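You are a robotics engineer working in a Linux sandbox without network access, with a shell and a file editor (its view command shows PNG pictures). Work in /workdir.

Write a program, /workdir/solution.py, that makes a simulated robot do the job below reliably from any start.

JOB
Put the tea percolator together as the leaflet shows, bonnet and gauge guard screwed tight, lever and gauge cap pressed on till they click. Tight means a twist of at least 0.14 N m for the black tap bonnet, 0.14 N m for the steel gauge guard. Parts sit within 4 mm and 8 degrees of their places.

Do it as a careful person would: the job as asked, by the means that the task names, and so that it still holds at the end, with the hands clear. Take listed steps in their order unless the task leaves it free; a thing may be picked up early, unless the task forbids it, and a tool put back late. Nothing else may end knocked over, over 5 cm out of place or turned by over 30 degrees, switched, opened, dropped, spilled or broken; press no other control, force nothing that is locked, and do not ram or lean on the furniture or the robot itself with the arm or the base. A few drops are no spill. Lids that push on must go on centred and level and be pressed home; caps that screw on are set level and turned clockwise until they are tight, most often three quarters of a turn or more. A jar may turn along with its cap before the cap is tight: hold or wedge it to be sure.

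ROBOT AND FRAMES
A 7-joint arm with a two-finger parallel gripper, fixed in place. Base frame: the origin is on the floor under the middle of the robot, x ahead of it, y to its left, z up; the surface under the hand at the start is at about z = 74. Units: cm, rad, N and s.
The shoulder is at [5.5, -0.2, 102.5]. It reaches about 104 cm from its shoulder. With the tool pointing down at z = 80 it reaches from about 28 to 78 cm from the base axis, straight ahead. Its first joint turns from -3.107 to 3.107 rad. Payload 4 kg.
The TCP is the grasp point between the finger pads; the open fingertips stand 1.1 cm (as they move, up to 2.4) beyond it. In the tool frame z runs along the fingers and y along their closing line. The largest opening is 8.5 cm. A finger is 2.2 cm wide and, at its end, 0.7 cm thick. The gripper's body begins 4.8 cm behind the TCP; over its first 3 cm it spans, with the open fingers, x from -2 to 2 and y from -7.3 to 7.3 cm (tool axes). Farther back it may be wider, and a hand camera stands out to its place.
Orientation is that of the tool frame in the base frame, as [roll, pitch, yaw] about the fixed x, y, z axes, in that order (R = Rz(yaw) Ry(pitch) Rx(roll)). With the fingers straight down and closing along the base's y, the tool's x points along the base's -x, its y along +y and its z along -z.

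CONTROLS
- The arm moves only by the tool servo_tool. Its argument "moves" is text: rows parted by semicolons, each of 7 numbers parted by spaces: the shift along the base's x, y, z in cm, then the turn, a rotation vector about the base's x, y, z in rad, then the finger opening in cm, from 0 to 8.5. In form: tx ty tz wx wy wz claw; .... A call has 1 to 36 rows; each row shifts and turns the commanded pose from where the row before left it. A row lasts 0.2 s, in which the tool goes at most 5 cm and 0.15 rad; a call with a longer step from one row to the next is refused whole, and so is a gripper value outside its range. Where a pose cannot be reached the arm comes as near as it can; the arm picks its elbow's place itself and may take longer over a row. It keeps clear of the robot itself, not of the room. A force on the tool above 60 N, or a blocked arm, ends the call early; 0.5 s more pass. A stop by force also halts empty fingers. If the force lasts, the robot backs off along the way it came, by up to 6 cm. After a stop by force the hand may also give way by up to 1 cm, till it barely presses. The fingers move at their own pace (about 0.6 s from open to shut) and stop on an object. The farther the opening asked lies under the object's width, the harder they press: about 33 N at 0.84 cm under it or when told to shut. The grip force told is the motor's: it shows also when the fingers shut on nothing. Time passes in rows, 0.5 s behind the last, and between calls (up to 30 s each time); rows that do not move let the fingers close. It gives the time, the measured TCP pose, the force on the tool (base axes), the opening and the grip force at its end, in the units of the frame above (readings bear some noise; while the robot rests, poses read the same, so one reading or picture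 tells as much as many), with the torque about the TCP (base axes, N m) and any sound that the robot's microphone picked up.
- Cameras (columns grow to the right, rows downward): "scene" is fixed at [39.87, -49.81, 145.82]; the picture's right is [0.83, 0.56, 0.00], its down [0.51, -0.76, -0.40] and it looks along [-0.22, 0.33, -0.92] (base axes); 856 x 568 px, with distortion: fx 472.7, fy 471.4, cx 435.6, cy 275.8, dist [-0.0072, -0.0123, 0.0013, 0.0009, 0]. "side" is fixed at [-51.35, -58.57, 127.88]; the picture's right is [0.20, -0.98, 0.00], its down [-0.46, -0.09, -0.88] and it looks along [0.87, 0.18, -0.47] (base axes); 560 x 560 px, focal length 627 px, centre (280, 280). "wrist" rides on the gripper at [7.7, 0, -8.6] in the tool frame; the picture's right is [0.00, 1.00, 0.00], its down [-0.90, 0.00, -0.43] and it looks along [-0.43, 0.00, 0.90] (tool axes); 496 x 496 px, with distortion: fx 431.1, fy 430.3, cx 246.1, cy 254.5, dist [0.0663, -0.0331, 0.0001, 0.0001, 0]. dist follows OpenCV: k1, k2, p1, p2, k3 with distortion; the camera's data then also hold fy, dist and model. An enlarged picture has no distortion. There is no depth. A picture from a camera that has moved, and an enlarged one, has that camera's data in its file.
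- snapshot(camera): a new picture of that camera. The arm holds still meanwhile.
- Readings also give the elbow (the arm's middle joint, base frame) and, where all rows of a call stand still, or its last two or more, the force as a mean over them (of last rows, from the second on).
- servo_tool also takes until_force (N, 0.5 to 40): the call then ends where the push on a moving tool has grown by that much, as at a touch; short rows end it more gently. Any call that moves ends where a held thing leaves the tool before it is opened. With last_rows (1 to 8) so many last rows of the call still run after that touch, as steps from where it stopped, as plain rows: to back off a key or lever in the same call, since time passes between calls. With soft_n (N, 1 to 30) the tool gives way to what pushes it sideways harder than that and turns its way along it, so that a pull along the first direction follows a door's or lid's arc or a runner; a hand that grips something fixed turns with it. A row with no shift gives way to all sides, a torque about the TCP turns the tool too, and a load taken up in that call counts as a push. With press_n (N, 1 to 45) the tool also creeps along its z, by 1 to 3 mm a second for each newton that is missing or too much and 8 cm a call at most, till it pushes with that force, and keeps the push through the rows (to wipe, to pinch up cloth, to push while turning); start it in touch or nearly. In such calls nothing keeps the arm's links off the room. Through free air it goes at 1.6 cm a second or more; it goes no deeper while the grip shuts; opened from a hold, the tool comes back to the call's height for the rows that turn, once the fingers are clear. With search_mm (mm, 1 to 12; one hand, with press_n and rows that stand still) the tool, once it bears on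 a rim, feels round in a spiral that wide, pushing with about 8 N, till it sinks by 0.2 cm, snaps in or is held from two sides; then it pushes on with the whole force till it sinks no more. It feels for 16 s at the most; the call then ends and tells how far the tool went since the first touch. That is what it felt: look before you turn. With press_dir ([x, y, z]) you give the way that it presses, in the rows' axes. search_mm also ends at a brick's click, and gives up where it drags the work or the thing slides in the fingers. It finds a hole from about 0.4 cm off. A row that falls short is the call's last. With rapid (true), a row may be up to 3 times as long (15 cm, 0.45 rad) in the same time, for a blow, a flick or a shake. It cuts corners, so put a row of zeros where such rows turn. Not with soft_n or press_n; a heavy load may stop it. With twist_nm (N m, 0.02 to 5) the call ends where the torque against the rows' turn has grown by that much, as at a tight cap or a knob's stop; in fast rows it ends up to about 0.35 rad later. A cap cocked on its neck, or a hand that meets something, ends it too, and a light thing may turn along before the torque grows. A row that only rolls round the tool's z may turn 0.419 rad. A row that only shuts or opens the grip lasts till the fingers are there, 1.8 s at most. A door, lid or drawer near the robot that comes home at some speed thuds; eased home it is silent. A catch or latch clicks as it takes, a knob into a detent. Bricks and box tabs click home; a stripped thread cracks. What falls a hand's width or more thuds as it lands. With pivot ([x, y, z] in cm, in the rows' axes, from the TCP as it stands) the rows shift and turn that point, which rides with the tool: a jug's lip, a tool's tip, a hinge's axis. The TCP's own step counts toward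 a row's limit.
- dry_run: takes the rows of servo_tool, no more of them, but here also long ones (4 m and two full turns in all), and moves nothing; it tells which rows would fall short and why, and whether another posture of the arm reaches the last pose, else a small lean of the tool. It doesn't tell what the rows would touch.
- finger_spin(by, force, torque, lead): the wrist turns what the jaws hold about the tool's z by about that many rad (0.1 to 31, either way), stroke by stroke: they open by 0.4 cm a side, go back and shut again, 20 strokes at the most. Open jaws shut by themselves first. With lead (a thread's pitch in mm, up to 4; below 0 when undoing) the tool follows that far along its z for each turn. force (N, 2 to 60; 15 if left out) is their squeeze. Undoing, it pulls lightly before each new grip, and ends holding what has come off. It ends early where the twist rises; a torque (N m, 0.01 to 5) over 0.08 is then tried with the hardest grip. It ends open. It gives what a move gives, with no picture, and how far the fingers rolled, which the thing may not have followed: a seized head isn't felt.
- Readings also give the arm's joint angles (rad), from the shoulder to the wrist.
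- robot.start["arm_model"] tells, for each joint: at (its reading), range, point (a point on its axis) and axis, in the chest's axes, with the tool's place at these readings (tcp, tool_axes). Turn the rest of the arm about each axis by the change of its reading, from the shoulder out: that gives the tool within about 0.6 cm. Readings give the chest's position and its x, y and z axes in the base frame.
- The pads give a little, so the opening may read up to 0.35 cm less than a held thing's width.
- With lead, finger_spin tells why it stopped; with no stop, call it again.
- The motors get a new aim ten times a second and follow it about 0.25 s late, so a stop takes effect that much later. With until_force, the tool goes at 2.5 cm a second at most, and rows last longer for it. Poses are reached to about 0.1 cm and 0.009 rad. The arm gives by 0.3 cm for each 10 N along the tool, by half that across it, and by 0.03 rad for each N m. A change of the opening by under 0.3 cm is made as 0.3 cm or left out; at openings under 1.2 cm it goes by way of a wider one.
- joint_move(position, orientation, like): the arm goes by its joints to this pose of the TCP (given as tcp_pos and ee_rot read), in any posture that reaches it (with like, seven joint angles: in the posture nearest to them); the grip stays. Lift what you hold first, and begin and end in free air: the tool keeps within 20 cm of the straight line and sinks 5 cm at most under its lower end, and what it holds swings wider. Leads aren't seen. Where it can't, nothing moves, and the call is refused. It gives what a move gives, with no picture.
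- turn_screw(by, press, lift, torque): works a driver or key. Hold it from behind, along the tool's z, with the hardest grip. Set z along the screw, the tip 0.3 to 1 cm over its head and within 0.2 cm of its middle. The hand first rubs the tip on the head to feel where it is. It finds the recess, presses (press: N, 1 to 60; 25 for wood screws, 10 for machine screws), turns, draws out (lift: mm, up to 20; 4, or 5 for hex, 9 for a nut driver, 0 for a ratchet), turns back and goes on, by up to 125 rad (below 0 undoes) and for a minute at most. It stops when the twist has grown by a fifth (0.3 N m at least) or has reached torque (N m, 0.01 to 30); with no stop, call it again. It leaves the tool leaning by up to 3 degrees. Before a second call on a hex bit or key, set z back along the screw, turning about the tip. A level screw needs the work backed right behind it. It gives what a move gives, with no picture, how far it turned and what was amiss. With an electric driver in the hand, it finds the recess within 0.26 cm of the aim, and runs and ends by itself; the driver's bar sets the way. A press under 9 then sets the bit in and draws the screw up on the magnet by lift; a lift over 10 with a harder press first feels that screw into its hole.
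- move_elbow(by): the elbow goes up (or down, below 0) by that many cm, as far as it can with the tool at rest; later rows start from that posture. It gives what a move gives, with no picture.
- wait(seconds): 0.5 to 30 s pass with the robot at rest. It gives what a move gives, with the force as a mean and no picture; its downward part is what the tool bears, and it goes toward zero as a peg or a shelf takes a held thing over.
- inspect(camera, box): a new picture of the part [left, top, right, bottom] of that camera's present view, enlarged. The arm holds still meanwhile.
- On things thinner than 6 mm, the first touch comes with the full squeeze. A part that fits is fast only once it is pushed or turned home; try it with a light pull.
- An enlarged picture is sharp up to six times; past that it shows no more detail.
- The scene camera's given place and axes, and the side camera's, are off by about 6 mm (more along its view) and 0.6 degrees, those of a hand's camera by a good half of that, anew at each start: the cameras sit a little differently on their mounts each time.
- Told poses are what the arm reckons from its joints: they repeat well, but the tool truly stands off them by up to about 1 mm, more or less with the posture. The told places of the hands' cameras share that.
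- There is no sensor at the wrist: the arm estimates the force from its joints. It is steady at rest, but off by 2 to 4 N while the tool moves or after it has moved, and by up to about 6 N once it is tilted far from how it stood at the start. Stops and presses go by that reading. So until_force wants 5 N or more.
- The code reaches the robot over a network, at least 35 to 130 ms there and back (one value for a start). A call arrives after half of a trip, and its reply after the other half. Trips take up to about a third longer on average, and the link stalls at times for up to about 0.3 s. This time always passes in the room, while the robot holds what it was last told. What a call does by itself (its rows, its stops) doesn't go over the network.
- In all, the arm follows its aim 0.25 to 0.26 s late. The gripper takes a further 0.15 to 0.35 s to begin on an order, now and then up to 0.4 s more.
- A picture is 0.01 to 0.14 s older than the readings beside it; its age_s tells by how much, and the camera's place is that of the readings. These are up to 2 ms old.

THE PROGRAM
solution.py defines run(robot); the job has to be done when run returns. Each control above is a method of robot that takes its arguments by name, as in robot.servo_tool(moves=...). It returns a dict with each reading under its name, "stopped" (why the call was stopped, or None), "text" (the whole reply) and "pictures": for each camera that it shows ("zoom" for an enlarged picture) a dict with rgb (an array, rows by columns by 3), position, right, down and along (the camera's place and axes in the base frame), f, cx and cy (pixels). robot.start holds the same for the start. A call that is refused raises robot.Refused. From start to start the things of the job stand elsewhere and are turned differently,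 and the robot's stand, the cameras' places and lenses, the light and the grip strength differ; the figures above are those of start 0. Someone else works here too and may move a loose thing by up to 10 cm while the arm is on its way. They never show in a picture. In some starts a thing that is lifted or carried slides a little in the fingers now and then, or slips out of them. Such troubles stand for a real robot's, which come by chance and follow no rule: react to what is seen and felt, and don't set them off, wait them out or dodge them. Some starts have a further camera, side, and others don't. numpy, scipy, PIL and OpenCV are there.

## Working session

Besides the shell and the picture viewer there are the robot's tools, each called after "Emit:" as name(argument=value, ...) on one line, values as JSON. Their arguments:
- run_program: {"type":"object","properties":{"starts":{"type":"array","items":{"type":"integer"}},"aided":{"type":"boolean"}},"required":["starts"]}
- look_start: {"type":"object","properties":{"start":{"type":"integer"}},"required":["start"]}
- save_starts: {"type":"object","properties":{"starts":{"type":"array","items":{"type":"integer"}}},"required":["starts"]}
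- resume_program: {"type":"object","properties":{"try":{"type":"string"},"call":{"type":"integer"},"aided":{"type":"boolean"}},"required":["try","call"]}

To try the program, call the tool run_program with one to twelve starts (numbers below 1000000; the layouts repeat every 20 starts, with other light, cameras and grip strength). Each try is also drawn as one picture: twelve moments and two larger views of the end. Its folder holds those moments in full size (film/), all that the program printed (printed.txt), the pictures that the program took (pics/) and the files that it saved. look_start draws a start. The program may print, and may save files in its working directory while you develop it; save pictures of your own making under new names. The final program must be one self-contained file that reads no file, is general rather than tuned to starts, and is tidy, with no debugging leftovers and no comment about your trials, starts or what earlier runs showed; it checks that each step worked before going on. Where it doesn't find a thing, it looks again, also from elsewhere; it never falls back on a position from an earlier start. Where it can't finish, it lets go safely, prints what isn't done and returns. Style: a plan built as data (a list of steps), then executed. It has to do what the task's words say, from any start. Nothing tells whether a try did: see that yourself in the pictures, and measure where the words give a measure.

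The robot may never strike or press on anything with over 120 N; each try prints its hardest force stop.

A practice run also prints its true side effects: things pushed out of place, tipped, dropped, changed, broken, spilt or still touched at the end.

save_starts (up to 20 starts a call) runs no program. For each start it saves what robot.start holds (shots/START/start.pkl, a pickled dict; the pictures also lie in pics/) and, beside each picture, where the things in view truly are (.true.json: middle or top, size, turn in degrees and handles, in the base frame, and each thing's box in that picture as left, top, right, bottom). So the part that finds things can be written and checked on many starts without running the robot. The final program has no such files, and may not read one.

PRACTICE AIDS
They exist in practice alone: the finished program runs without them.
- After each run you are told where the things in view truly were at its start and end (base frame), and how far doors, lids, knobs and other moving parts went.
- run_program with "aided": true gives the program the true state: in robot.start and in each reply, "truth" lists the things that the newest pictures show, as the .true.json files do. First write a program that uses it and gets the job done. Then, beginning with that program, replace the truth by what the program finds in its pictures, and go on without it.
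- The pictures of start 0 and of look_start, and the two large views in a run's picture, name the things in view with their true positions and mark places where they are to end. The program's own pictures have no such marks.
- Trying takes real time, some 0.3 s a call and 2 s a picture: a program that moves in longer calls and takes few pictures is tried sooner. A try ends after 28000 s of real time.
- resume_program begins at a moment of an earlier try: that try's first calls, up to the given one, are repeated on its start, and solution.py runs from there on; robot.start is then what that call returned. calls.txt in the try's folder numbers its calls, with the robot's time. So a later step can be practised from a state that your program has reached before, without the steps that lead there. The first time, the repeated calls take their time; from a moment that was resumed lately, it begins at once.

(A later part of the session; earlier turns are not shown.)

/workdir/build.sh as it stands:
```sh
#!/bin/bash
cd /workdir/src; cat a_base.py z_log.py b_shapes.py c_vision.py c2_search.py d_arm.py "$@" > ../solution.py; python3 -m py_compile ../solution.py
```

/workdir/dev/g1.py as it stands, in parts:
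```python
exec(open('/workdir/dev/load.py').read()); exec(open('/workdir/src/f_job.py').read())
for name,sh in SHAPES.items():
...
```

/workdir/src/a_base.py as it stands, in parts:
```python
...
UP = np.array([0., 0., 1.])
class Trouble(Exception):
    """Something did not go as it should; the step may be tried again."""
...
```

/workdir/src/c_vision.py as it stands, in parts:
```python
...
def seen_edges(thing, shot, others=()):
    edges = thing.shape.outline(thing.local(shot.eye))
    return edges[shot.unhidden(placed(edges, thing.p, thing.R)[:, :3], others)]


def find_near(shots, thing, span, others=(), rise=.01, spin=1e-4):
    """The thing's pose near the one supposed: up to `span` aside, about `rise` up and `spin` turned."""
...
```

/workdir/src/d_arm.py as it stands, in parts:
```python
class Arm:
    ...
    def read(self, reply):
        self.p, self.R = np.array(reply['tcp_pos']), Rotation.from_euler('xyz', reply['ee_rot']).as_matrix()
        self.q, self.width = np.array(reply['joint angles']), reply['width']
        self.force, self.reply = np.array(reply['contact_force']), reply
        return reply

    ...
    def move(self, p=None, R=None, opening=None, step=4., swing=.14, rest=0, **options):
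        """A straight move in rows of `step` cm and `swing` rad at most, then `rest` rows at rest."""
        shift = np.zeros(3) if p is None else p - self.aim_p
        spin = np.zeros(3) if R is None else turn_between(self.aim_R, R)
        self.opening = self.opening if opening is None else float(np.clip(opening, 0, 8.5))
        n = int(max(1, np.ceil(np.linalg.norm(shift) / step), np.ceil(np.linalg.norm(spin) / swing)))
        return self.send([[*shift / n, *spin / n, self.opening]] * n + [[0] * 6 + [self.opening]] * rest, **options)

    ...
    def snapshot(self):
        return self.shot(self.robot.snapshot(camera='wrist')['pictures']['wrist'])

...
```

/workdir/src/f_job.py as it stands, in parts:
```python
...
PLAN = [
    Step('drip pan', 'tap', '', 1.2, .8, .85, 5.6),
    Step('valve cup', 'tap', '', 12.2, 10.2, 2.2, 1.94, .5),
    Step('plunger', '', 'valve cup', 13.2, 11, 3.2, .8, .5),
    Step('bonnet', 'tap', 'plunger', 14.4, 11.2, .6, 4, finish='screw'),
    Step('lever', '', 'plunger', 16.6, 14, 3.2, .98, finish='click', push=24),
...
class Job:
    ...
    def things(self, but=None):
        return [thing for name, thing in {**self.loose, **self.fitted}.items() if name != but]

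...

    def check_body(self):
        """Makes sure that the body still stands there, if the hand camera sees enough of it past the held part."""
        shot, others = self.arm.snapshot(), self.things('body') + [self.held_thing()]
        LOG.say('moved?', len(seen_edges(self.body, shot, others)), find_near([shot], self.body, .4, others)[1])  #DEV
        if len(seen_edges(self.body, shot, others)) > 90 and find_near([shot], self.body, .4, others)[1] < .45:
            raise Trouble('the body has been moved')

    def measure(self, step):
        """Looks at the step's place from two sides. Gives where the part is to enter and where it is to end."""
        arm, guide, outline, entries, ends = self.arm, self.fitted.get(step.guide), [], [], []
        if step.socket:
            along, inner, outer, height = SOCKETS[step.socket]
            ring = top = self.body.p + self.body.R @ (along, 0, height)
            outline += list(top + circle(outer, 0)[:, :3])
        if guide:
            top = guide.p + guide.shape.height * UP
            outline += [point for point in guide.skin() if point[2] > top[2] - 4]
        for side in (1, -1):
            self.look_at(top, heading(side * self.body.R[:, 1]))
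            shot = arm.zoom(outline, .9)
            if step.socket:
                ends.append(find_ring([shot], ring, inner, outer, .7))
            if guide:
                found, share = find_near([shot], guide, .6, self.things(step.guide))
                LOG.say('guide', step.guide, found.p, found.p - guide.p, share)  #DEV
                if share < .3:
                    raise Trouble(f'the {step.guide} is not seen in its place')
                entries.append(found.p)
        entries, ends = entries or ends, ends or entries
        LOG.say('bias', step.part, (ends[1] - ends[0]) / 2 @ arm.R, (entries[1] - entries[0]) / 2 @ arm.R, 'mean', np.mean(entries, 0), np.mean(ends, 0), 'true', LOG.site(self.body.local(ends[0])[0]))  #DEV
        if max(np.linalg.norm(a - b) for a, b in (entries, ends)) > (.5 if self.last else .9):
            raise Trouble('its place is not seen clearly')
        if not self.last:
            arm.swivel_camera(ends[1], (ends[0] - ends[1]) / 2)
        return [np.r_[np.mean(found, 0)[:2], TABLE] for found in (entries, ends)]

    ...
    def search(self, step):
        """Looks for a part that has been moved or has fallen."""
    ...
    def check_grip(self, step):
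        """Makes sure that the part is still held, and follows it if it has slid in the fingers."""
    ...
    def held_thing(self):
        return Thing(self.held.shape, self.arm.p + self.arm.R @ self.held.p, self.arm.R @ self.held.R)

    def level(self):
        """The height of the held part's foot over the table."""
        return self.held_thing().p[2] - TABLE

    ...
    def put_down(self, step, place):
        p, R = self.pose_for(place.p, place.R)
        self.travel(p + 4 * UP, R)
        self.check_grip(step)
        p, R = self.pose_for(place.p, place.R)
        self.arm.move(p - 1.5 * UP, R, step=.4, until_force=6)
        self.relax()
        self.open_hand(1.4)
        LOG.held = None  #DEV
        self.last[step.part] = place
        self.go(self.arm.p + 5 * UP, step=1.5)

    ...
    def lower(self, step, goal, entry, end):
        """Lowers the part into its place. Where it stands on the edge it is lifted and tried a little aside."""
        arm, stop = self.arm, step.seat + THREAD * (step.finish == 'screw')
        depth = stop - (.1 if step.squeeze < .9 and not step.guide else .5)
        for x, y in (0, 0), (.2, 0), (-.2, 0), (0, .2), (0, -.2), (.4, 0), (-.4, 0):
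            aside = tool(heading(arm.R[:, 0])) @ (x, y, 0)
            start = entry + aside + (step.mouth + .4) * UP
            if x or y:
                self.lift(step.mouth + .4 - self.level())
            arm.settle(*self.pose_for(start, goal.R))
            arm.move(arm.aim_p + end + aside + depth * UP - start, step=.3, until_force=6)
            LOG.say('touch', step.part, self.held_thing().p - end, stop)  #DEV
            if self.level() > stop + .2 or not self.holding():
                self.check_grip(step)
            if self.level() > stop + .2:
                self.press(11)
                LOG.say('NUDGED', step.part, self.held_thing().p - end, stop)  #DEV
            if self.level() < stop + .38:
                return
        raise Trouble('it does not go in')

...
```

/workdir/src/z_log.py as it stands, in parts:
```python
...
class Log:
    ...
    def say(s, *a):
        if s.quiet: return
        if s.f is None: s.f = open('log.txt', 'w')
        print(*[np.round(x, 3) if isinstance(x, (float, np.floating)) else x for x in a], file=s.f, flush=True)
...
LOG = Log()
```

Emit:
run_program(starts=[50,51,52,53,54,55], aided=true)

```text
start 50: the program ran to its end; ended at 810 s after 460 calls; force stops 0; side effects: none; picture: runs/033_start50/film.png
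truly, at the start (base frame, cm): tea percolator middle [37.8, -25.1, 85.2], turned -135.0 degrees; white valve cup middle [35.9, -48.4, 75.9], turned -134.0 degrees; brass plunger middle [17.2, -31.8, 77.2], turned -134.0 degrees; orange gauge seal middle [21.7, -62.9, 75.2], turned -134.0 degrees; clear gauge tube middle [13.0, -36.2, 78.7], turned -134.0 degrees; steel riser stem middle [5.6, -44.3, 80.8], turned -134.0 degrees; steel tea basket middle [69.7, -6.9, 76.4], turned 48.0 degrees; steel basket cover middle [62.1, -19.8, 75.7], turned 91.0 degrees; percolator lid middle [55.4, -2.0, 76.8], turned -132.0 degrees; grey drip pan middle [25.2, -44.4, 75.4], turned -134.0 degrees; black tap bonnet middle [30.4, -53.5, 75.8], turned -134.0 degrees; red tap lever middle [26.0, -58.3, 77.5], turned -134.0 degrees; steel gauge guard middle [14.3, -46.4, 78.9], turned -134.0 degrees; blue gauge cap middle [9.7, -51.2, 75.9], turned -134.0 degrees; teal parts tray middle [60.6, -6.6, 74.7], turned -132.0 degrees
truly, at the end (base frame, cm): tea percolator middle [37.7, -25.0, 85.2], turned -135.0 degrees; white valve cup middle [30.0, -17.2, 85.7], turned -120.0 degrees; brass plunger middle [30.0, -17.2, 87.8], turned -104.0 degrees; orange gauge seal middle [34.3, -21.6, 86.0], turned -102.0 degrees; clear gauge tube middle [34.3, -21.6, 91.1], turned -104.0 degrees; steel riser stem middle [42.6, -29.8, 88.4], turned -89.0 degrees; steel tea basket middle [42.5, -29.8, 91.5], turned 36.0 degrees; steel basket cover middle [42.6, -29.9, 94.2], turned 90.0 degrees; percolator lid middle [42.6, -29.8, 98.1], turned -161.0 degrees; grey drip pan middle [30.0, -17.2, 75.8], turned -135.0 degrees; black tap bonnet middle [30.0, -17.3, 86.6], turned -59.0 degrees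; red tap lever middle [30.0, -17.3, 91.1], turned -134.0 degrees; steel gauge guard middle [34.3, -21.6, 89.3], turned -103.0 degrees; blue gauge cap middle [34.3, -21.6, 94.5], turned -104.0 degrees
real 575 calls 460

start 51: the program ran to its end; ended at 799 s after 459 calls; force stops 0; side effects: none; picture: runs/033_start51/film.png
truly, at the start (base frame, cm): tea percolator middle [34.3, -28.6, 85.2], turned -135.0 degrees; white valve cup middle [32.2, -52.0, 75.9], turned -135.0 degrees; brass plunger middle [13.8, -35.0, 77.2], turned -135.0 degrees; orange gauge seal middle [17.6, -66.1, 75.2], turned -135.0 degrees; clear gauge tube middle [9.6, -39.2, 78.7], turned -135.0 degrees; steel riser stem middle [2.0, -47.2, 80.8], turned -135.0 degrees; steel tea basket middle [68.7, -10.0, 76.4], turned 12.0 degrees; steel basket cover middle [61.6, -21.3, 75.7], turned 132.0 degrees; percolator lid middle [50.9, -5.6, 76.8], turned -135.0 degrees; grey drip pan middle [21.6, -47.7, 75.4], turned -135.0 degrees; black tap bonnet middle [26.5, -56.9, 75.8], turned -135.0 degrees; red tap lever middle [22.1, -61.7, 77.5], turned -135.0 degrees; steel gauge guard middle [10.6, -49.5, 78.9], turned -135.0 degrees; blue gauge cap middle [5.9, -54.2, 75.9], turned -135.0 degrees; teal parts tray middle [16.3, -50.2, 75.1], turned -135.0 degrees
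truly, at the end (base frame, cm): tea percolator middle [34.2, -28.5, 85.2], turned -136.0 degrees; white valve cup middle [26.6, -20.7, 85.7], turned -121.0 degrees; brass plunger middle [26.6, -20.6, 87.8], turned -98.0 degrees; orange gauge seal middle [30.8, -25.0, 86.0], turned -135.0 degrees; clear gauge tube middle [30.9, -25.0, 91.1], turned -105.0 degrees; steel riser stem middle [39.0, -33.3, 88.4], turned -90.0 degrees; steel tea basket middle [39.0, -33.3, 91.5], turned -21.0 degrees; steel basket cover middle [39.0, -33.4, 94.2], turned 116.0 degrees; percolator lid middle [39.1, -33.3, 98.1], turned -165.0 degrees; grey drip pan middle [26.6, -20.7, 75.8], turned -135.0 degrees; black tap bonnet middle [26.6, -20.7, 86.6], turned -136.0 degrees; red tap lever middle [26.6, -20.7, 91.1], turned -135.0 degrees; steel gauge guard middle [30.8, -25.0, 89.3], turned -104.0 degrees; blue gauge cap middle [30.8, -25.0, 94.5], turned -90.0 degrees
real 579 calls 459

start 52: the program ran to its end; ended at 782 s after 353 calls; force stops 0; side effects: none; picture: runs/033_start52/film.png
truly, at the start (base frame, cm): tea percolator middle [40.4, -0.7, 85.2], turned -92.0 degrees; white valve cup middle [54.5, -19.0, 75.9], turned -90.0 degrees; brass plunger middle [29.5, -20.0, 77.2], turned -90.0 degrees; orange gauge seal middle [54.2, -39.3, 75.2], turned -90.0 degrees; clear gauge tube middle [29.5, -26.0, 78.7], turned -90.0 degrees; steel riser stem middle [29.8, -37.0, 80.8], turned -90.0 degrees; steel tea basket middle [52.5, 37.5, 76.4], turned -84.0 degrees; steel basket cover middle [54.1, 23.6, 75.7], turned -84.0 degrees; percolator lid middle [35.9, 28.6, 76.8], turned -84.0 degrees; grey drip pan middle [44.0, -23.5, 75.4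], turned -90.0 degrees; black tap bonnet middle [54.0, -26.5, 75.8], turned -90.0 degrees; red tap lever middle [54.2, -33.0, 77.5], turned -90.0 degrees; steel gauge guard middle [37.5, -32.5, 78.9], turned -90.0 degrees; blue gauge cap middle [37.5, -39.2, 75.9], turned -90.0 degrees; teal parts tray middle [42.0, -29.0, 75.1], turned -90.0 degrees
truly, at the end (base frame, cm): tea percolator middle [40.4, -0.7, 85.2], turned -92.0 degrees; white valve cup middle [54.5, -19.0, 75.9], turned -90.0 degrees; brass plunger middle [29.5, -20.0, 77.2], turned -90.0 degrees; orange gauge seal middle [54.2, -39.3, 75.2], turned -90.0 degrees; clear gauge tube middle [29.5, -26.0, 78.7], turned -90.0 degrees; steel riser stem middle [29.8, -37.0, 80.8], turned -90.0 degrees; steel tea basket middle [52.5, 37.5, 76.4], turned -84.0 degrees; steel basket cover middle [54.1, 23.6, 75.7], turned -84.0 degrees; percolator lid middle [35.9, 28.6, 76.8], turned -84.0 degrees; grey drip pan middle [43.7, -23.3, 75.4], turned -92.0 degrees; black tap bonnet middle [54.0, -26.5, 75.8], turned -90.0 degrees; red tap lever middle [54.2, -33.0, 77.5], turned -90.0 degrees; steel gauge guard middle [37.5, -32.5, 78.9], turned -90.0 degrees; blue gauge cap middle [37.5, -39.2, 75.9], turned -90.0 degrees; teal parts tray middle [42.0, -29.0, 75.1], turned -90.0 degrees
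drip pan: the body has been moved; trying again
drip pan: the body has been moved; trying again
drip pan: the body has been moved; trying again
SLID drip pan [-0.17 -0.    0.38] [0.07 0.07 0.15] 3 # 173
drip pan: the body has been moved; trying again
drip pan: the body has been moved; trying again
SLID drip pan [-0.15  0.    0.35] [-0.07  0.04  0.33] 4 # 285
drip pan: the body has been moved; trying again
drip pan: it keeps going wrong. Not done: drip pan, valve cup, plunger, bonnet, lever, seal, guard, tube, cap, stem, basket, cover, lid
real 863 calls 353 drip pan [-15.09  22.47  -0.4 ] tilt 0 yaw 0.0 age 0; valve cup [-25.73  17.8   -9.8 ] tilt 0 yaw 0 age 0; plunger [ -0.78  19.67 -10.6 ] tilt 0 yaw 0 age 0; bonnet [-25.49  25.31 -10.8 ] tilt 0 yaw 0 age 0; lever [-25.92  31.8  -13.6 ] tilt 0 yaw 2.0 age 0; seal [-20.04  38.09 -10.8 ] tilt 0 yaw 0 age 0; guard [ -3.11  31.88 -10.4 ] tilt 0 yaw 0 age 0; tube [  5.11  25.66 -12.4 ] tilt 0 yaw 0 age 0; cap [ -3.35  38.58 -18.5 ] tilt 0 yaw 0 age 0; stem [16.08 36.65 -7.6 ] tilt 0 yaw 0 age 0; basket [ -4.01 -38.6  -15.1 ] tilt 0 yaw 0 age 0; cover [ -6.09 -24.76 -18.5 ] tilt 0 yaw 0 age 0; lid [ 12.27 -29.13 -21.3 ] tilt 0 yaw 0 age 0;

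start 53: the program ran to its end; ended at 830 s after 470 calls; force stops 0; side effects: none; picture: runs/033_start53/film.png
truly, at the start (base frame, cm): tea percolator middle [36.0, -37.0, 85.2], turned -132.0 degrees; white valve cup middle [32.2, -59.0, 75.9], turned -135.0 degrees; brass plunger middle [13.8, -42.1, 77.2], turned -135.0 degrees; orange gauge seal middle [17.6, -73.2, 75.2], turned -135.0 degrees; clear gauge tube middle [9.6, -46.3, 78.7], turned -135.0 degrees; steel riser stem middle [2.0, -54.3, 80.8], turned -135.0 degrees; steel tea basket middle [68.7, -17.0, 76.4], turned 38.0 degrees; steel basket cover middle [57.7, -30.5, 75.7], turned -150.0 degrees; percolator lid middle [50.9, -12.7, 76.8], turned -135.0 degrees; grey drip pan middle [21.6, -54.8, 75.4], turned -135.0 degrees; black tap bonnet middle [26.5, -64.0, 75.8], turned -135.0 degrees; red tap lever middle [22.1, -68.7, 77.5], turned -135.0 degrees; steel gauge guard middle [10.6, -56.6, 78.9], turned -135.0 degrees; blue gauge cap middle [5.9, -61.3, 75.9], turned -135.0 degrees
truly, at the end (base frame, cm): tea percolator middle [36.0, -36.9, 85.2], turned -133.0 degrees; white valve cup middle [28.0, -29.6, 85.7], turned -135.0 degrees; brass plunger middle [28.0, -29.6, 87.8], turned -119.0 degrees; orange gauge seal middle [32.5, -33.6, 86.0], turned -135.0 degrees; clear gauge tube middle [32.5, -33.7, 91.1], turned -120.0 degrees; steel riser stem middle [41.1, -41.5, 88.4], turned -105.0 degrees; steel tea basket middle [41.1, -41.6, 91.5], turned 8.0 degrees; steel basket cover middle [41.1, -41.6, 94.2], turned -165.0 degrees; percolator lid middle [41.1, -41.4, 98.1], turned -165.0 degrees; grey drip pan middle [28.0, -29.6, 75.8], turned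 -133.0 degrees; black tap bonnet middle [28.0, -29.5, 86.6], turned -119.0 degrees; red tap lever middle [28.0, -29.5, 91.1], turned -131.0 degrees; steel gauge guard middle [32.5, -33.7, 89.3], turned -118.0 degrees; blue gauge cap middle [32.5, -33.7, 94.5], turned -105.0 degrees
real 595 calls 470

start 54: the program ran to its end; ended at 789 s after 458 calls; force stops 0; side effects: none; picture: runs/033_start54/film.png
truly, at the start (base frame, cm): tea percolator middle [42.7, -0.7, 85.2], turned -89.0 degrees; white valve cup middle [54.5, -19.0, 75.9], turned -90.0 degrees; brass plunger middle [29.5, -20.0, 77.2], turned -90.0 degrees; orange gauge seal middle [54.2, -39.3, 75.2], turned -90.0 degrees; clear gauge tube middle [29.5, -26.0, 78.7], turned -90.0 degrees; steel riser stem middle [29.8, -37.0, 80.8], turned -90.0 degrees; steel tea basket middle [52.5, 34.4, 76.4], turned -88.0 degrees; steel basket cover middle [54.3, 19.7, 75.7], turned -149.0 degrees; percolator lid middle [35.2, 26.8, 76.8], turned -88.0 degrees; grey drip pan middle [44.0, -23.5, 75.4], turned -90.0 degrees; black tap bonnet middle [54.0, -26.5, 75.8], turned -90.0 degrees; red tap lever middle [54.2, -33.0, 77.5], turned -90.0 degrees; steel gauge guard middle [37.5, -32.5, 78.9], turned -90.0 degrees; blue gauge cap middle [37.5, -39.2, 75.9], turned -90.0 degrees; teal parts tray middle [42.0, -29.0, 75.1], turned -90.0 degrees
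truly, at the end (base frame, cm): tea percolator middle [42.7, -0.7, 85.2], turned -89.0 degrees; white valve cup middle [31.8, -0.9, 85.7], turned -75.0 degrees; brass plunger middle [31.7, -0.9, 87.8], turned -60.0 degrees; orange gauge seal middle [37.7, -0.8, 86.0], turned -60.0 degrees; clear gauge tube middle [37.8, -0.8, 91.1], turned -44.0 degrees; steel riser stem middle [49.5, -0.7, 88.4], turned -30.0 degrees; steel tea basket middle [49.4, -0.7, 91.5], turned -117.0 degrees; percolator lid middle [49.6, -0.6, 98.1], turned -133.0 degrees; grey drip pan middle [31.7, -0.9, 75.8], turned -89.0 degrees; black tap bonnet middle [31.7, -0.8, 86.6], turned -120.0 degrees; red tap lever middle [31.7, -0.8, 91.1], turned -89.0 degrees; steel gauge guard middle [37.8, -0.8, 89.3], turned -44.0 degrees; blue gauge cap middle [37.8, -0.8, 94.5], turned -45.0 degrees
real 569 calls 458

start 55: the program ran to its end; ended at 831 s after 474 calls; force stops 0; side effects: none; picture: runs/033_start55/film.png
truly, at the start (base frame, cm): tea percolator middle [30.7, -32.1, 85.2], turned -135.0 degrees; white valve cup middle [28.2, -56.2, 75.9], turned -137.0 degrees; brass plunger middle [10.3, -38.7, 77.2], turned -137.0 degrees; orange gauge seal middle [13.3, -70.0, 75.2], turned -137.0 degrees; clear gauge tube middle [6.0, -42.9, 78.7], turned -137.0 degrees; steel riser stem middle [-1.8, -50.6, 80.8], turned -137.0 degrees; steel tea basket middle [65.5, -13.2, 76.4], turned 160.0 degrees; steel basket cover middle [55.9, -26.1, 75.7], turned -132.0 degrees; percolator lid middle [47.6, -9.1, 76.8], turned -132.0 degrees; grey drip pan middle [17.7, -51.7, 75.4], turned -137.0 degrees; black tap bonnet middle [22.4, -61.0, 75.8], turned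 -137.0 degrees; red tap lever middle [17.9, -65.6, 77.5], turned -137.0 degrees; steel gauge guard middle [6.7, -53.1, 78.9], turned -137.0 degrees; blue gauge cap middle [1.9, -57.8, 75.9], turned -137.0 degrees; teal parts tray middle [12.4, -54.0, 75.1], turned -137.0 degrees
truly, at the end (base frame, cm): tea percolator middle [30.8, -32.0, 85.2], turned -136.0 degrees; white valve cup middle [23.2, -24.2, 85.7], turned -136.0 degrees; brass plunger middle [23.2, -24.2, 87.8], turned -123.0 degrees; orange gauge seal middle [27.4, -28.6, 86.0], turned -137.0 degrees; clear gauge tube middle [27.5, -28.6, 91.1], turned -105.0 degrees; steel riser stem middle [35.6, -36.9, 88.4], turned -106.0 degrees; steel tea basket middle [35.6, -36.9, 91.5], turned 130.0 degrees; steel basket cover middle [35.7, -36.9, 94.2], turned -147.0 degrees; percolator lid middle [35.6, -36.8, 98.1], turned -165.0 degrees; grey drip pan middle [23.2, -24.3, 75.8], turned -136.0 degrees; black tap bonnet middle [23.1, -24.2, 86.6], turned -121.0 degrees; red tap lever middle [23.1, -24.2, 91.1], turned -134.0 degrees; steel gauge guard middle [27.4, -28.6, 89.3], turned -106.0 degrees; blue gauge cap middle [27.4, -28.6, 94.5], turned -106.0 degrees
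SLID lever [0.   0.   0.45] [ 0.06 -0.    0.41] 1 # 206
real 608 calls 474
```

```bash
cd /workdir/runs; for s in 50 51 52 53 54 55; do echo $s $(grep -h '^moved?' 033_start$s/log.txt | cut -d' ' -f2- | tr '\n' ';' | cut -c1-300); done; grep -n -E '^(body|choose|moved|TROUBLE)' 033_start52/log.txt | head -12 | cut -c1-200; grep -B3 -m1 '^moved?' 033_start52/log.txt | cut -c1-200; ls 033_start52 | head -60 | tr '\n' ' '; grep -n -A12 'def check_body' ../dev/f_job_v3.py; grep -n 'moved?' ../dev/f_job_v3.py
```

```text
50 88 0.487;156 0.663;149 0.698;147 0.621;123 0.727;123 0.752;157 0.764;108 0.804;87 0.78;176 0.675;143 0.572;78 0.268;50 0.134;
51 106 0.496;156 0.651;149 0.689;134 0.858;122 0.77;149 0.773;154 0.69;111 0.844;94 0.799;174 0.717;129 0.625;49 0.662;29 0.373;
52 145 0.349;141 0.319;138 0.385;145 0.357;119 0.296;132 0.337;
53 106 0.515;155 0.813;148 0.803;146 0.781;139 0.757;209 0.823;162 0.793;118 0.854;98 0.763;180 0.678;126 0.683;50 0.689;38 0.319;
54 89 0.486;156 0.814;150 0.739;147 0.76;126 0.65;146 0.739;157 0.79;109 0.836;96 0.746;172 0.697;134 0.608;52 0.452;39 0.286;
55 88 0.604;153 0.873;148 0.802;145 0.799;117 0.807;156 0.751;156 0.651;121 0.801;96 0.733;177 0.698;128 0.589;46 0.614;31 0.339;
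6:body 0.761 0.844 0.303 0.862 [47.331 -0.957 74.001] 178.799
37:choose drip pan 1.593 0.0 [ 0.    -4.071  3.007] 5.6 (90, 14) (89, 14)
57:moved? 145 0.349
58:TROUBLE the body has been moved # 56
73:body 0.781 0.849 0.302 0.903 [47.185 -0.935 73.999] 178.442
93:choose drip pan 1.646 0.0 [ 0.    -4.071  3.007] 5.6 (90, 14) (88, 14)
113:moved? 141 0.319
114:TROUBLE the body has been moved # 112
129:body 0.771 0.852 0.311 0.908 [47.219 -0.987 74.002] 178.352
149:choose drip pan 1.631 0.0 [ 0.    -4.071  3.007] 5.6 (90, 14) (88, 14)
169:moved? 138 0.385
170:TROUBLE the body has been moved # 168
   #53 servo 2 {'until_force': 15} [ 43.94 -27.58  80.52] err [0.02 0.05 0.11] [-0.001  0.001 -0.   ] F [-0.8, -2.1, -2.1] M [0.41, -0.04, -0.26] w 5.6 29.2 q7 2.61 t 89.8
   #54 servo 7  [ 43.92 -27.53 105.2 ] err [-0.02  0.05  0.11] [-0.001  0.001 -0.002] F [-1.8, 0.0, -2.1] M [0.09, -0.25, -0.37] w 5.6 29.8 q7 2.43 t 91.9
   #55 servo 6  [ 29.17 -13.35 105.19] err [-0.01  0.07  0.1 ] [-0.    -0.002  0.   ] F [-1.8, -1.5, -1.8] M [0.13, -0.35, -0.21] w 5.6 29.3 q7 2.34 t 94.0
moved? 145 0.349
calls.txt film film.png log.txt o006_calib.jpg o049_drip_pan.jpg o051_drip_pan.jpg o061_held.jpg o092_close.jpg o105_drip_pan.jpg o107_drip_pan.jpg o117_held.jpg o148_close.jpg o161_drip_pan.jpg o163_drip_pan.jpg o173_held.jpg o204_close.jpg o217_drip_pan.jpg o219_drip_pan.jpg o229_held.jpg o260_close.jpg o273_drip_pan.jpg o275_drip_pan.jpg o285_held.jpg o316_close.jpg o329_drip_pan.jpg o331_drip_pan.jpg o341_held.jpg pano022.jpg pano027.jpg pano032.jpg pano037.jpg pano076.jpg pano081.jpg pano132.jpg pano137.jpg pano188.jpg pano193.jpg pano244.jpg pano249.jpg pano300.jpg pano305.jpg pics printed.txt shots.pkl solution.py z002.jpg z003.jpg z005.jpg z006.jpg z009.jpg z012.jpg z016.jpg z019.jpg z020.jpg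 z021.jpg z022.jpg z024.jpg z025.jpg z026.jpg 119:        LOG.say('moved?', len(seen_edges(self.body, shot, others)), share, [round(find_near([shot], Thing(BODY, self.body.p + d, self.body.R), .4, others)[1], 2) for d in ((2, 2, 0), (-4, 1, 0), (1, -5, 0))])  #DEV
```

View /workdir/runs/033_start52/z056.jpg

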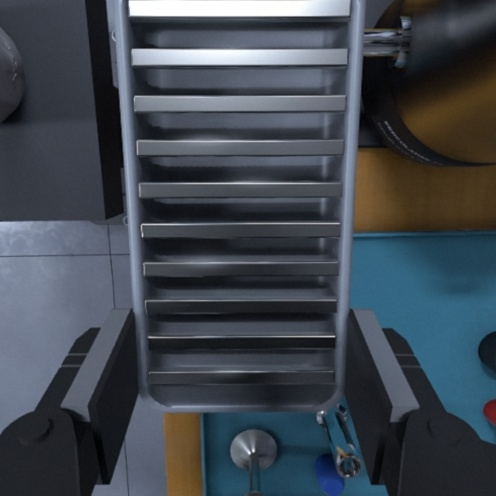

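```bash
cd /workdir; sed -n 108,124p dev/f_job_v3.py | cut -c1-220; grep -h '^moved?' runs/026_*/log.txt runs/027_*/log.txt | awk '{print $2, $3, $4,$5,$6}' | sort -k2 -n | head -30 | tr '\n' ';'
```

```text
            if score > .5 and share > .35:
                before = self.fitted.setdefault('body', body)
                self.fitted = {name: Thing(thing.shape, body.p + body.R @ before.local(thing.p), body.R @ before.R.T @ thing.R)
                               for name, thing in self.fitted.items()}
                return
        raise Trouble('the body is not found')

    def body_moved(self):
        """Whether the hand camera, looking past the held part, misses the body."""
        shot, others = self.arm.snapshot(), self.things('body') + [self.held_thing()]
        _, share = find_near([shot], self.body, .4, others)
        LOG.say('moved?', len(seen_edges(self.body, shot, others)), share, [round(find_near([shot], Thing(BODY, self.body.p + d, self.body.R), .4, others)[1], 2) for d in ((2, 2, 0), (-4, 1, 0), (1, -5, 0))])  #DEV
        return False

    def look_at(self, point, side):
        """Goes close over a point of the body, with the camera on one side of the pipe."""
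        points, R = self.obstacles(point), tool(heading(side * self.body.R[:, 1]))
47 0.136 [0.14, 0.18, 0.14];37 0.182 [0.14, 0.14, 0.14];37 0.2 [0.19, 0.18, 0.14];41 0.2 [0.1, 0.26, 0.13];50 0.222 [0.16, 0.29, 0.23];37 0.237 [0.12, 0.25, 0.15];58 0.246 [0.57, 0.38, 0.2];37 0.249 [0.16, 0.19, 0.17];39 0.249 [0.21, 0.18, 0.13];48 0.26 [0.27, 0.23, 0.23];57 0.279 [0.29, 0.26, 0.25];66 0.286 [0.18, 0.24, 0.12];75 0.295 [0.18, 0.18, 0.21];39 0.299 [0.13, 0.26, 0.18];38 0.308 [0.18, 0.23, 0.22];50 0.31 [0.16, 0.22, 0.19];63 0.316 [0.17, 0.31, 0.22];49 0.322 [0.25, 0.24, 0.33];44 0.323 [0.26, 0.25, 0.3];37 0.353 [0.34, 0.36, 0.37];68 0.37 [0.3, 0.23, 0.25];38 0.379 [0.26, 0.32, 0.31];79 0.402 [0.2, 0.23, 0.28];76 0.403 [0.23, 0.32, 0.16];68 0.413 [0.29, 0.29, 0.28];76 0.42 [0.17, 0.18, 0.22];36 0.422 [0.31, 0.3, 0.26];76 0.432 [0.68, 0.49, 0.36];75 0.443 [0.2, 0.27, 0.18];67 0.46 [0.18, 0.3, 0.24];
```

```bash
cd /workdir/runs; python3 - <<'EOF'
import glob,re,collections
D=collections.defaultdict(list)
for f in glob.glob('02[67]_*/log.txt')+glob.glob('033_*/log.txt'):
    L=open(f).read().split('\n')
    for i,l in enumerate(L):
        if l.startswith('touch'):
            name=l[6:l.index('[')].strip(); v=[float(x) for x in l[l.index('[')+1:l.index(']')].split()]; stop=float(l.split(']')[1].split()[0])
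            p=L[i-1]; F=float(re.search(r'F \[[^,]*, [^,]*, ([^\]]*)\]',p).group(1))
            D[name].append(('|' in p and 'None' not in p.split('|')[1][:6], round(v[2]-stop,2),F))
for k,v in D.items():
    print(k,len(v),'stopped',sum(a for a,_,_ in v),'dz',min(b for _,b,_ in v),max(b for _,b,_ in v),'unstopped:',[(b,F) for a,b,F in v if not a][:8])
EOF
```

```text
drip pan 23 stopped 23 dz -0.01 0.46 unstopped: []
valve cup 23 stopped 1 dz -0.09 0.09 unstopped: [(0.0, 1.2), (-0.08, 3.3), (0.09, 3.7), (-0.03, 2.6), (-0.07, 3.5), (-0.04, 3.3), (0.0, 4.3), (-0.05, 4.9)]
plunger 23 stopped 23 dz -0.1 0.1 unstopped: []
bonnet 23 stopped 23 dz -0.02 0.16 unstopped: []
lever 24 stopped 24 dz 0.06 0.39 unstopped: []
seal 23 stopped 11 dz -0.09 0.36 unstopped: [(-0.05, 0.5), (0.04, 3.3), (0.08, 1.8), (-0.06, 1.2), (-0.02, 1.0), (-0.05, 3.9), (-0.01, 1.5), (-0.04, 1.1)]
guard 23 stopped 23 dz -0.05 0.41 unstopped: []
tube 23 stopped 23 dz -0.08 0.25 unstopped: []
cap 23 stopped 23 dz -0.0 0.87 unstopped: []
stem 37 stopped 37 dz -0.02 1.24 unstopped: []
basket 23 stopped 23 dz -0.08 0.01 unstopped: []
cover 30 stopped 30 dz -0.05 1.96 unstopped: []
lid 23 stopped 23 dz -0.04 0.07 unstopped: []
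```

```bash
cd /workdir/runs; for f in 02[67]_*/log.txt 033_*/log.txt; do n=$(grep -c -E '^touch (stem|cover)' $f); if [ $n -gt 2 ]; then echo $f; grep -E '^(touch|NUDGED|bias|in hand) (stem|cover)' $f | cut -c1-190 | sed 's/  */ /g'; fi; done | head -90
```

```text
026_start30/log.txt
bias stem [-0.01 -0.01 -0. ] [-0.01 -0.01 -0. ] mean [ 42.654 -29.856 82.907] [ 42.654 -29.856 82.907] true [ 42.499 -29.699]
in hand stem [ 0.002 0.061 -0.069 -0.003] 0.735 true offset [-0.039 0.044 -0.001] 0 w 0.97 35.8
in hand stem [0.07 0.019 0.057 0.004] 0.549 true offset [-0.046 0.063 0.409] 1 w 0.97 35.5
touch stem [-0.029 0.041 8.459] 8.0
NUDGED stem [0.04 0.006 8.449] 8.0
touch stem [ 0.191 -0.014 8.49 ] 8.0
NUDGED stem [ 0.307 -0.125 8.469] 8.0
touch stem [-0.134 0.125 8.459] 8.0
NUDGED stem [-0.094 0.105 8.449] 8.0
touch stem [-0.032 -0.186 8.479] 8.0
NUDGED stem [-0.005 -0.166 8.47 ] 8.0
touch stem [-0.003 0.191 8.469] 8.0
NUDGED stem [0.096 0.173 8.459] 8.0
touch stem [ 0.279 -0.122 8.46 ] 8.0
NUDGED stem [ 0.318 -0.246 8.489] 8.0
touch stem [-0.276 0.283 9.239] 8.0
NUDGED stem [-0.112 0.107 9.149] 8.0
bias stem [ 0. -0.021 -0. ] [ 0. -0.021 -0. ] mean [ 42.623 -29.854 82.899] [ 42.623 -29.854 82.899] true [ 42.602 -29.802]
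in hand stem [ 0.018 -0.026 -0.066 -0.004] 0.727 true offset [ 0.024 -0.001 -0.002] 0 w 0.97 35.8
in hand stem [ 0.018 -0.02 -0.076 -0.005] 0.806 true offset [-0.028 -0.013 -0.001] 0 w 0.97 35.6
touch stem [-0.013 0.034 7.999] 8.0
bias cover [-0.002 0.001 0.001] [-0.002 0.001 0.001] mean [ 42.593 -29.813 82.008] [ 42.593 -29.813 82.008] true [ 42.551 -29.751]
in hand cover [-0.052 0.012 -0.054 -0.021] 0.702 true offset [ 0.009 -0.048 0.007] 0 w 2.16 29.9
in hand cover [-0.037 0.018 -0.033 -0.02 ] 0.681 true offset [-0.016 -0.064 0.077] 0 w 2.16 29.1
touch cover [ 0.07 -0.054 18.887] 18.9
026_start33/log.txt
bias stem [-0.015 -0.104 0. ] [-0.015 -0.104 0. ] mean [ 40.988 -41.66 82.906] [ 40.988 -41.66 82.906] true [ 41.016 -41.517]
in hand stem [ 0.017 -0.008 -0.059 0. ] 0.618 true offset [-0.018 -0.099 0.006] 0 w 0.97 34.6
in hand stem [ 0.207 -0.037 0.663 0.056] 0.424 true offset [0.004 0.029 1.047] 1 w 0.97 34.3
touch stem [0.17 0.072 9.007] 8.0
NUDGED stem [ 0.212 -0.019 8.987] 8.0
touch stem [-0.077 -0.056 9.027] 8.0
NUDGED stem [ 0.033 -0.165 9.026] 8.0
touch stem [-0.107 0.135 8.996] 8.0
NUDGED stem [-0.071 0.09 8.986] 8.0
touch stem [-0.147 -0.014 9.016] 8.0
NUDGED stem [-0.115 -0.081 8.996] 8.0
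touch stem [0.043 0.173 8.997] 8.0
NUDGED stem [0.161 0.042 8.986] 8.0
touch stem [ 0.11 -0.27 9.026] 8.0
NUDGED stem [ 0.251 -0.377 9.006] 8.0
touch stem [-0.155 0.299 9.006] 8.0
NUDGED stem [-0.053 0.148 8.977] 8.0
bias stem [-0.016 -0.104 0. ] [-0.016 -0.104 0. ] mean [ 40.953 -41.719 82.903] [ 40.953 -41.719 82.903] true [ 41.056 -41.552]
in hand stem [ 0.073 -0.036 -0.07 0.001] 0.663 true offset [-0.017 -0.091 0.002] 0 w 0.97 35.0
in hand stem [ 0.177 -0.043 -0.094 0.009] 0.492 true offset [ 0.002 -0.069 0.312] 0 w 0.97 34.6
touch stem [ 0.066 -0.071 8.352] 8.0
NUDGED stem [ 0.083 -0.118 8.332] 8.0
bias cover [-0.032 -0.028 -0.001] [-0.032 -0.028 -0.001] mean [ 41.026 -41.771 82.026] [ 41.026 -41.771 82.026] true [ 41.065 -41.56 ]
in hand cover [-0.052 -0.023 -0.007 -0.02 ] 0.639 true offset [ 0.022 -0.098 0.012] 0 w 2.16 34.9
in hand cover [-0.108 -0.035 0.04 -0.059] 0.606 true offset [-0.019 -0.034 0.112] 1 w 2.16 34.5
touch cover [-0.058 0.056 19.043] 18.9
026_start38/log.txt
bias stem [-0.029 -0.029 -0. ] [-0.029 -0.029 -0. ] mean [ 46.255 -10.917 82.911] [ 46.255 -10.917 82.911] true [ 46.091 -10.9 ]
in hand stem [ 0.02 -0.012 -0.066 -0.004] 0.655 true offset [ 0.033 -0.002 -0.001] 0 w 1.01 33.8
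in hand stem [ 0.022 -0.012 -0.069 -0.004] 0.735 true offset [0.007 0.032 0.049] 0 w 1.01 33.8
touch stem [ 0.015 -0.031 8.009] 8.0
bias cover [-0.033 -0.005 0. ] [-0.033 -0.005 0. ] mean [ 46.255 -10.98 81.998] [ 46.255 -10.98 81.998] true [ 46.068 -10.9 ]
in hand cover [-0.077 -0.018 0.016 -0.024] 0.625 true offset [0.015 0.04 0.005] 0 w 2.13 29.6
in hand cover [ 0.108 0.013 -0.082 -0.017] 0.409 true offset [ 0.009 -0.022 0.725] 3 w 2.13 30.1
touch cover [ 0.07 0.055 19.585] 18.9
NUDGED cover [ 0.11 0.043 19.565] 18.9
touch cover [ 0.17 -0.037 19.586] 18.9
NUDGED cover [ 0.228 -0.06 19.556] 18.9
touch cover [-0.142 -0.02 19.556] 18.9
NUDGED cover [-0.119 -0.031 19.555] 18.9
touch cover [ 0.002 -0.135 19.576] 18.9
NUDGED cover [ 0.029 -0.128 19.535] 18.9
touch cover [ 0.101 0.12 19.555] 18.9
NUDGED cover [ 0.097 0.153 19.545] 18.9
touch cover [ 0.469 -0.127 20.786] 18.9
NUDGED cover [ 0.527 -0.105 19.585] 18.9
touch cover [-0.289 0.124 20.855] 18.9
NUDGED cover [-0.362 0.11 20.206] 18.9
bias cover [-0.044 -0.007 -0. ] [-0.044 -0.007 -0. ] mean [ 46.343 -10.958 81.99 ] [ 46.343 -10.958 81.99 ] true [ 46.317 -10.9 ]
in hand cover [-0.109 -0.005 -0.021 -0.026] 0.613 true offset [-0.007 -0.008 0.008] 0 w 2.13 26.8
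in hand cover [-0.152 -0.013 -0.089 -0.056] 0.598 true offset [-0.011 0.028 -0.012] 0 w 2.13 26.5
touch cover [ 0.067 0.019 18.888] 18.9
```

```bash
cd /workdir; python3 - <<'EOF'
s=open('src/f_job.py').read()
def rep(a,b,cnt=1):
    global s
    assert s.count(a)==cnt,(a,s.count(a))
    s=s.replace(a,b)
a=s.index('    def check_body('); b=s.index('    def measure(')
s=s[:a]+'''    def check_body(self):
        """Makes sure that the body still stands there, if the held part is slim enough to see it past."""
        if self.held.shape.radius < 2.5:
            shot, others = self.arm.snapshot(), self.things('body') + [self.held_thing()]
            LOG.say('moved?', len(seen_edges(self.body, shot, others)), find_near([shot], self.body, .4, others)[1])  #DEV
            if len(seen_edges(self.body, shot, others)) > 80 and find_near([shot], self.body, .4, others)[1] < .38:
                raise Trouble('the body is not seen where it was')

'''+s[b:]
rep('''        depth = stop - (.1 if step.squeeze < .9 and not step.guide else .5)
''','''        gentle = step.squeeze < .9 and not step.guide
        depth = stop - (.1 if gentle else .7)
''')
rep('''            arm.move(arm.aim_p + end + aside + depth * UP - start, step=.3, until_force=6)
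''','''            touched = arm.move(arm.aim_p + end + aside + depth * UP - start, step=.3, until_force=6)['stopped']
''')
rep('''                self.check_grip(step)
            if self.level() > stop + .2:
''','''                self.check_grip(step)
            if not (touched or gentle):
                raise Trouble('its seat is not felt')
            if self.level() > stop + .2:
''')
open('src/f_job.py','w').write(s)
EOF
cat > src/e_hook.py <<'EOF'


_run = run
def run(robot):
    rng = np.random.default_rng(int(abs(robot.start['tcp_pos'][0] * 1000 + robot.start['pictures']['scene']['rgb'][::50, ::50].sum())))
    names = [s.part for s in PLAN]
    todo = {n: (rng.integers(0, 3), rng.uniform(0, 1)) for n in rng.choice(names, 3, replace=False, p=np.array([1, 2, 2, 2, 2, 2, 2, 2, 2, 2, 1, 1, .5]) / 21.5)}
    class P:
        start = robot.start; Refused = robot.Refused
        def __getattr__(self, name): return getattr(robot, name)
        def servo_tool(self, moves, **k):
            rows = [[float(x) for x in r.split()] for r in moves.split(';')]
            if LOG.held in todo and not k and len(rows) > 2:
                n, f = todo[LOG.held]
                if n == 2 or n == 1 and abs(rows[0][2]) > 1:
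                    todo[LOG.held] = (n - 1 if n == 2 else 0, f)
                    if n == 2: todo[LOG.held] = (0, f)
                else:
                    del todo[LOG.held]
                    i = int(f * (len(rows) - 2)); w = self.last['width']; o = rows[0][6]
                    rows = rows[:i] + [r[:6] + [min(w + 1, 8.5)] for r in rows[i:i + 3]] + [[0] * 6 + [min(w + 1, 8.5)]] * 2 + [[0] * 6 + [o]] * 3
                    r = dict(robot.servo_tool(moves='; '.join(' '.join('%.4f' % x for x in r) for r in rows)))
                    r['stopped'] = 'the held thing left the tool'
                    print('INDUCED', LOG.held, np.round(r['tcp_pos']), '#', LOG.n)
                    return r
            P.last = robot.servo_tool(moves=moves, **k)
            return P.last
    _run(P())
EOF
./build.sh f_job.py e_hook.py
```

```text
(no output)
```

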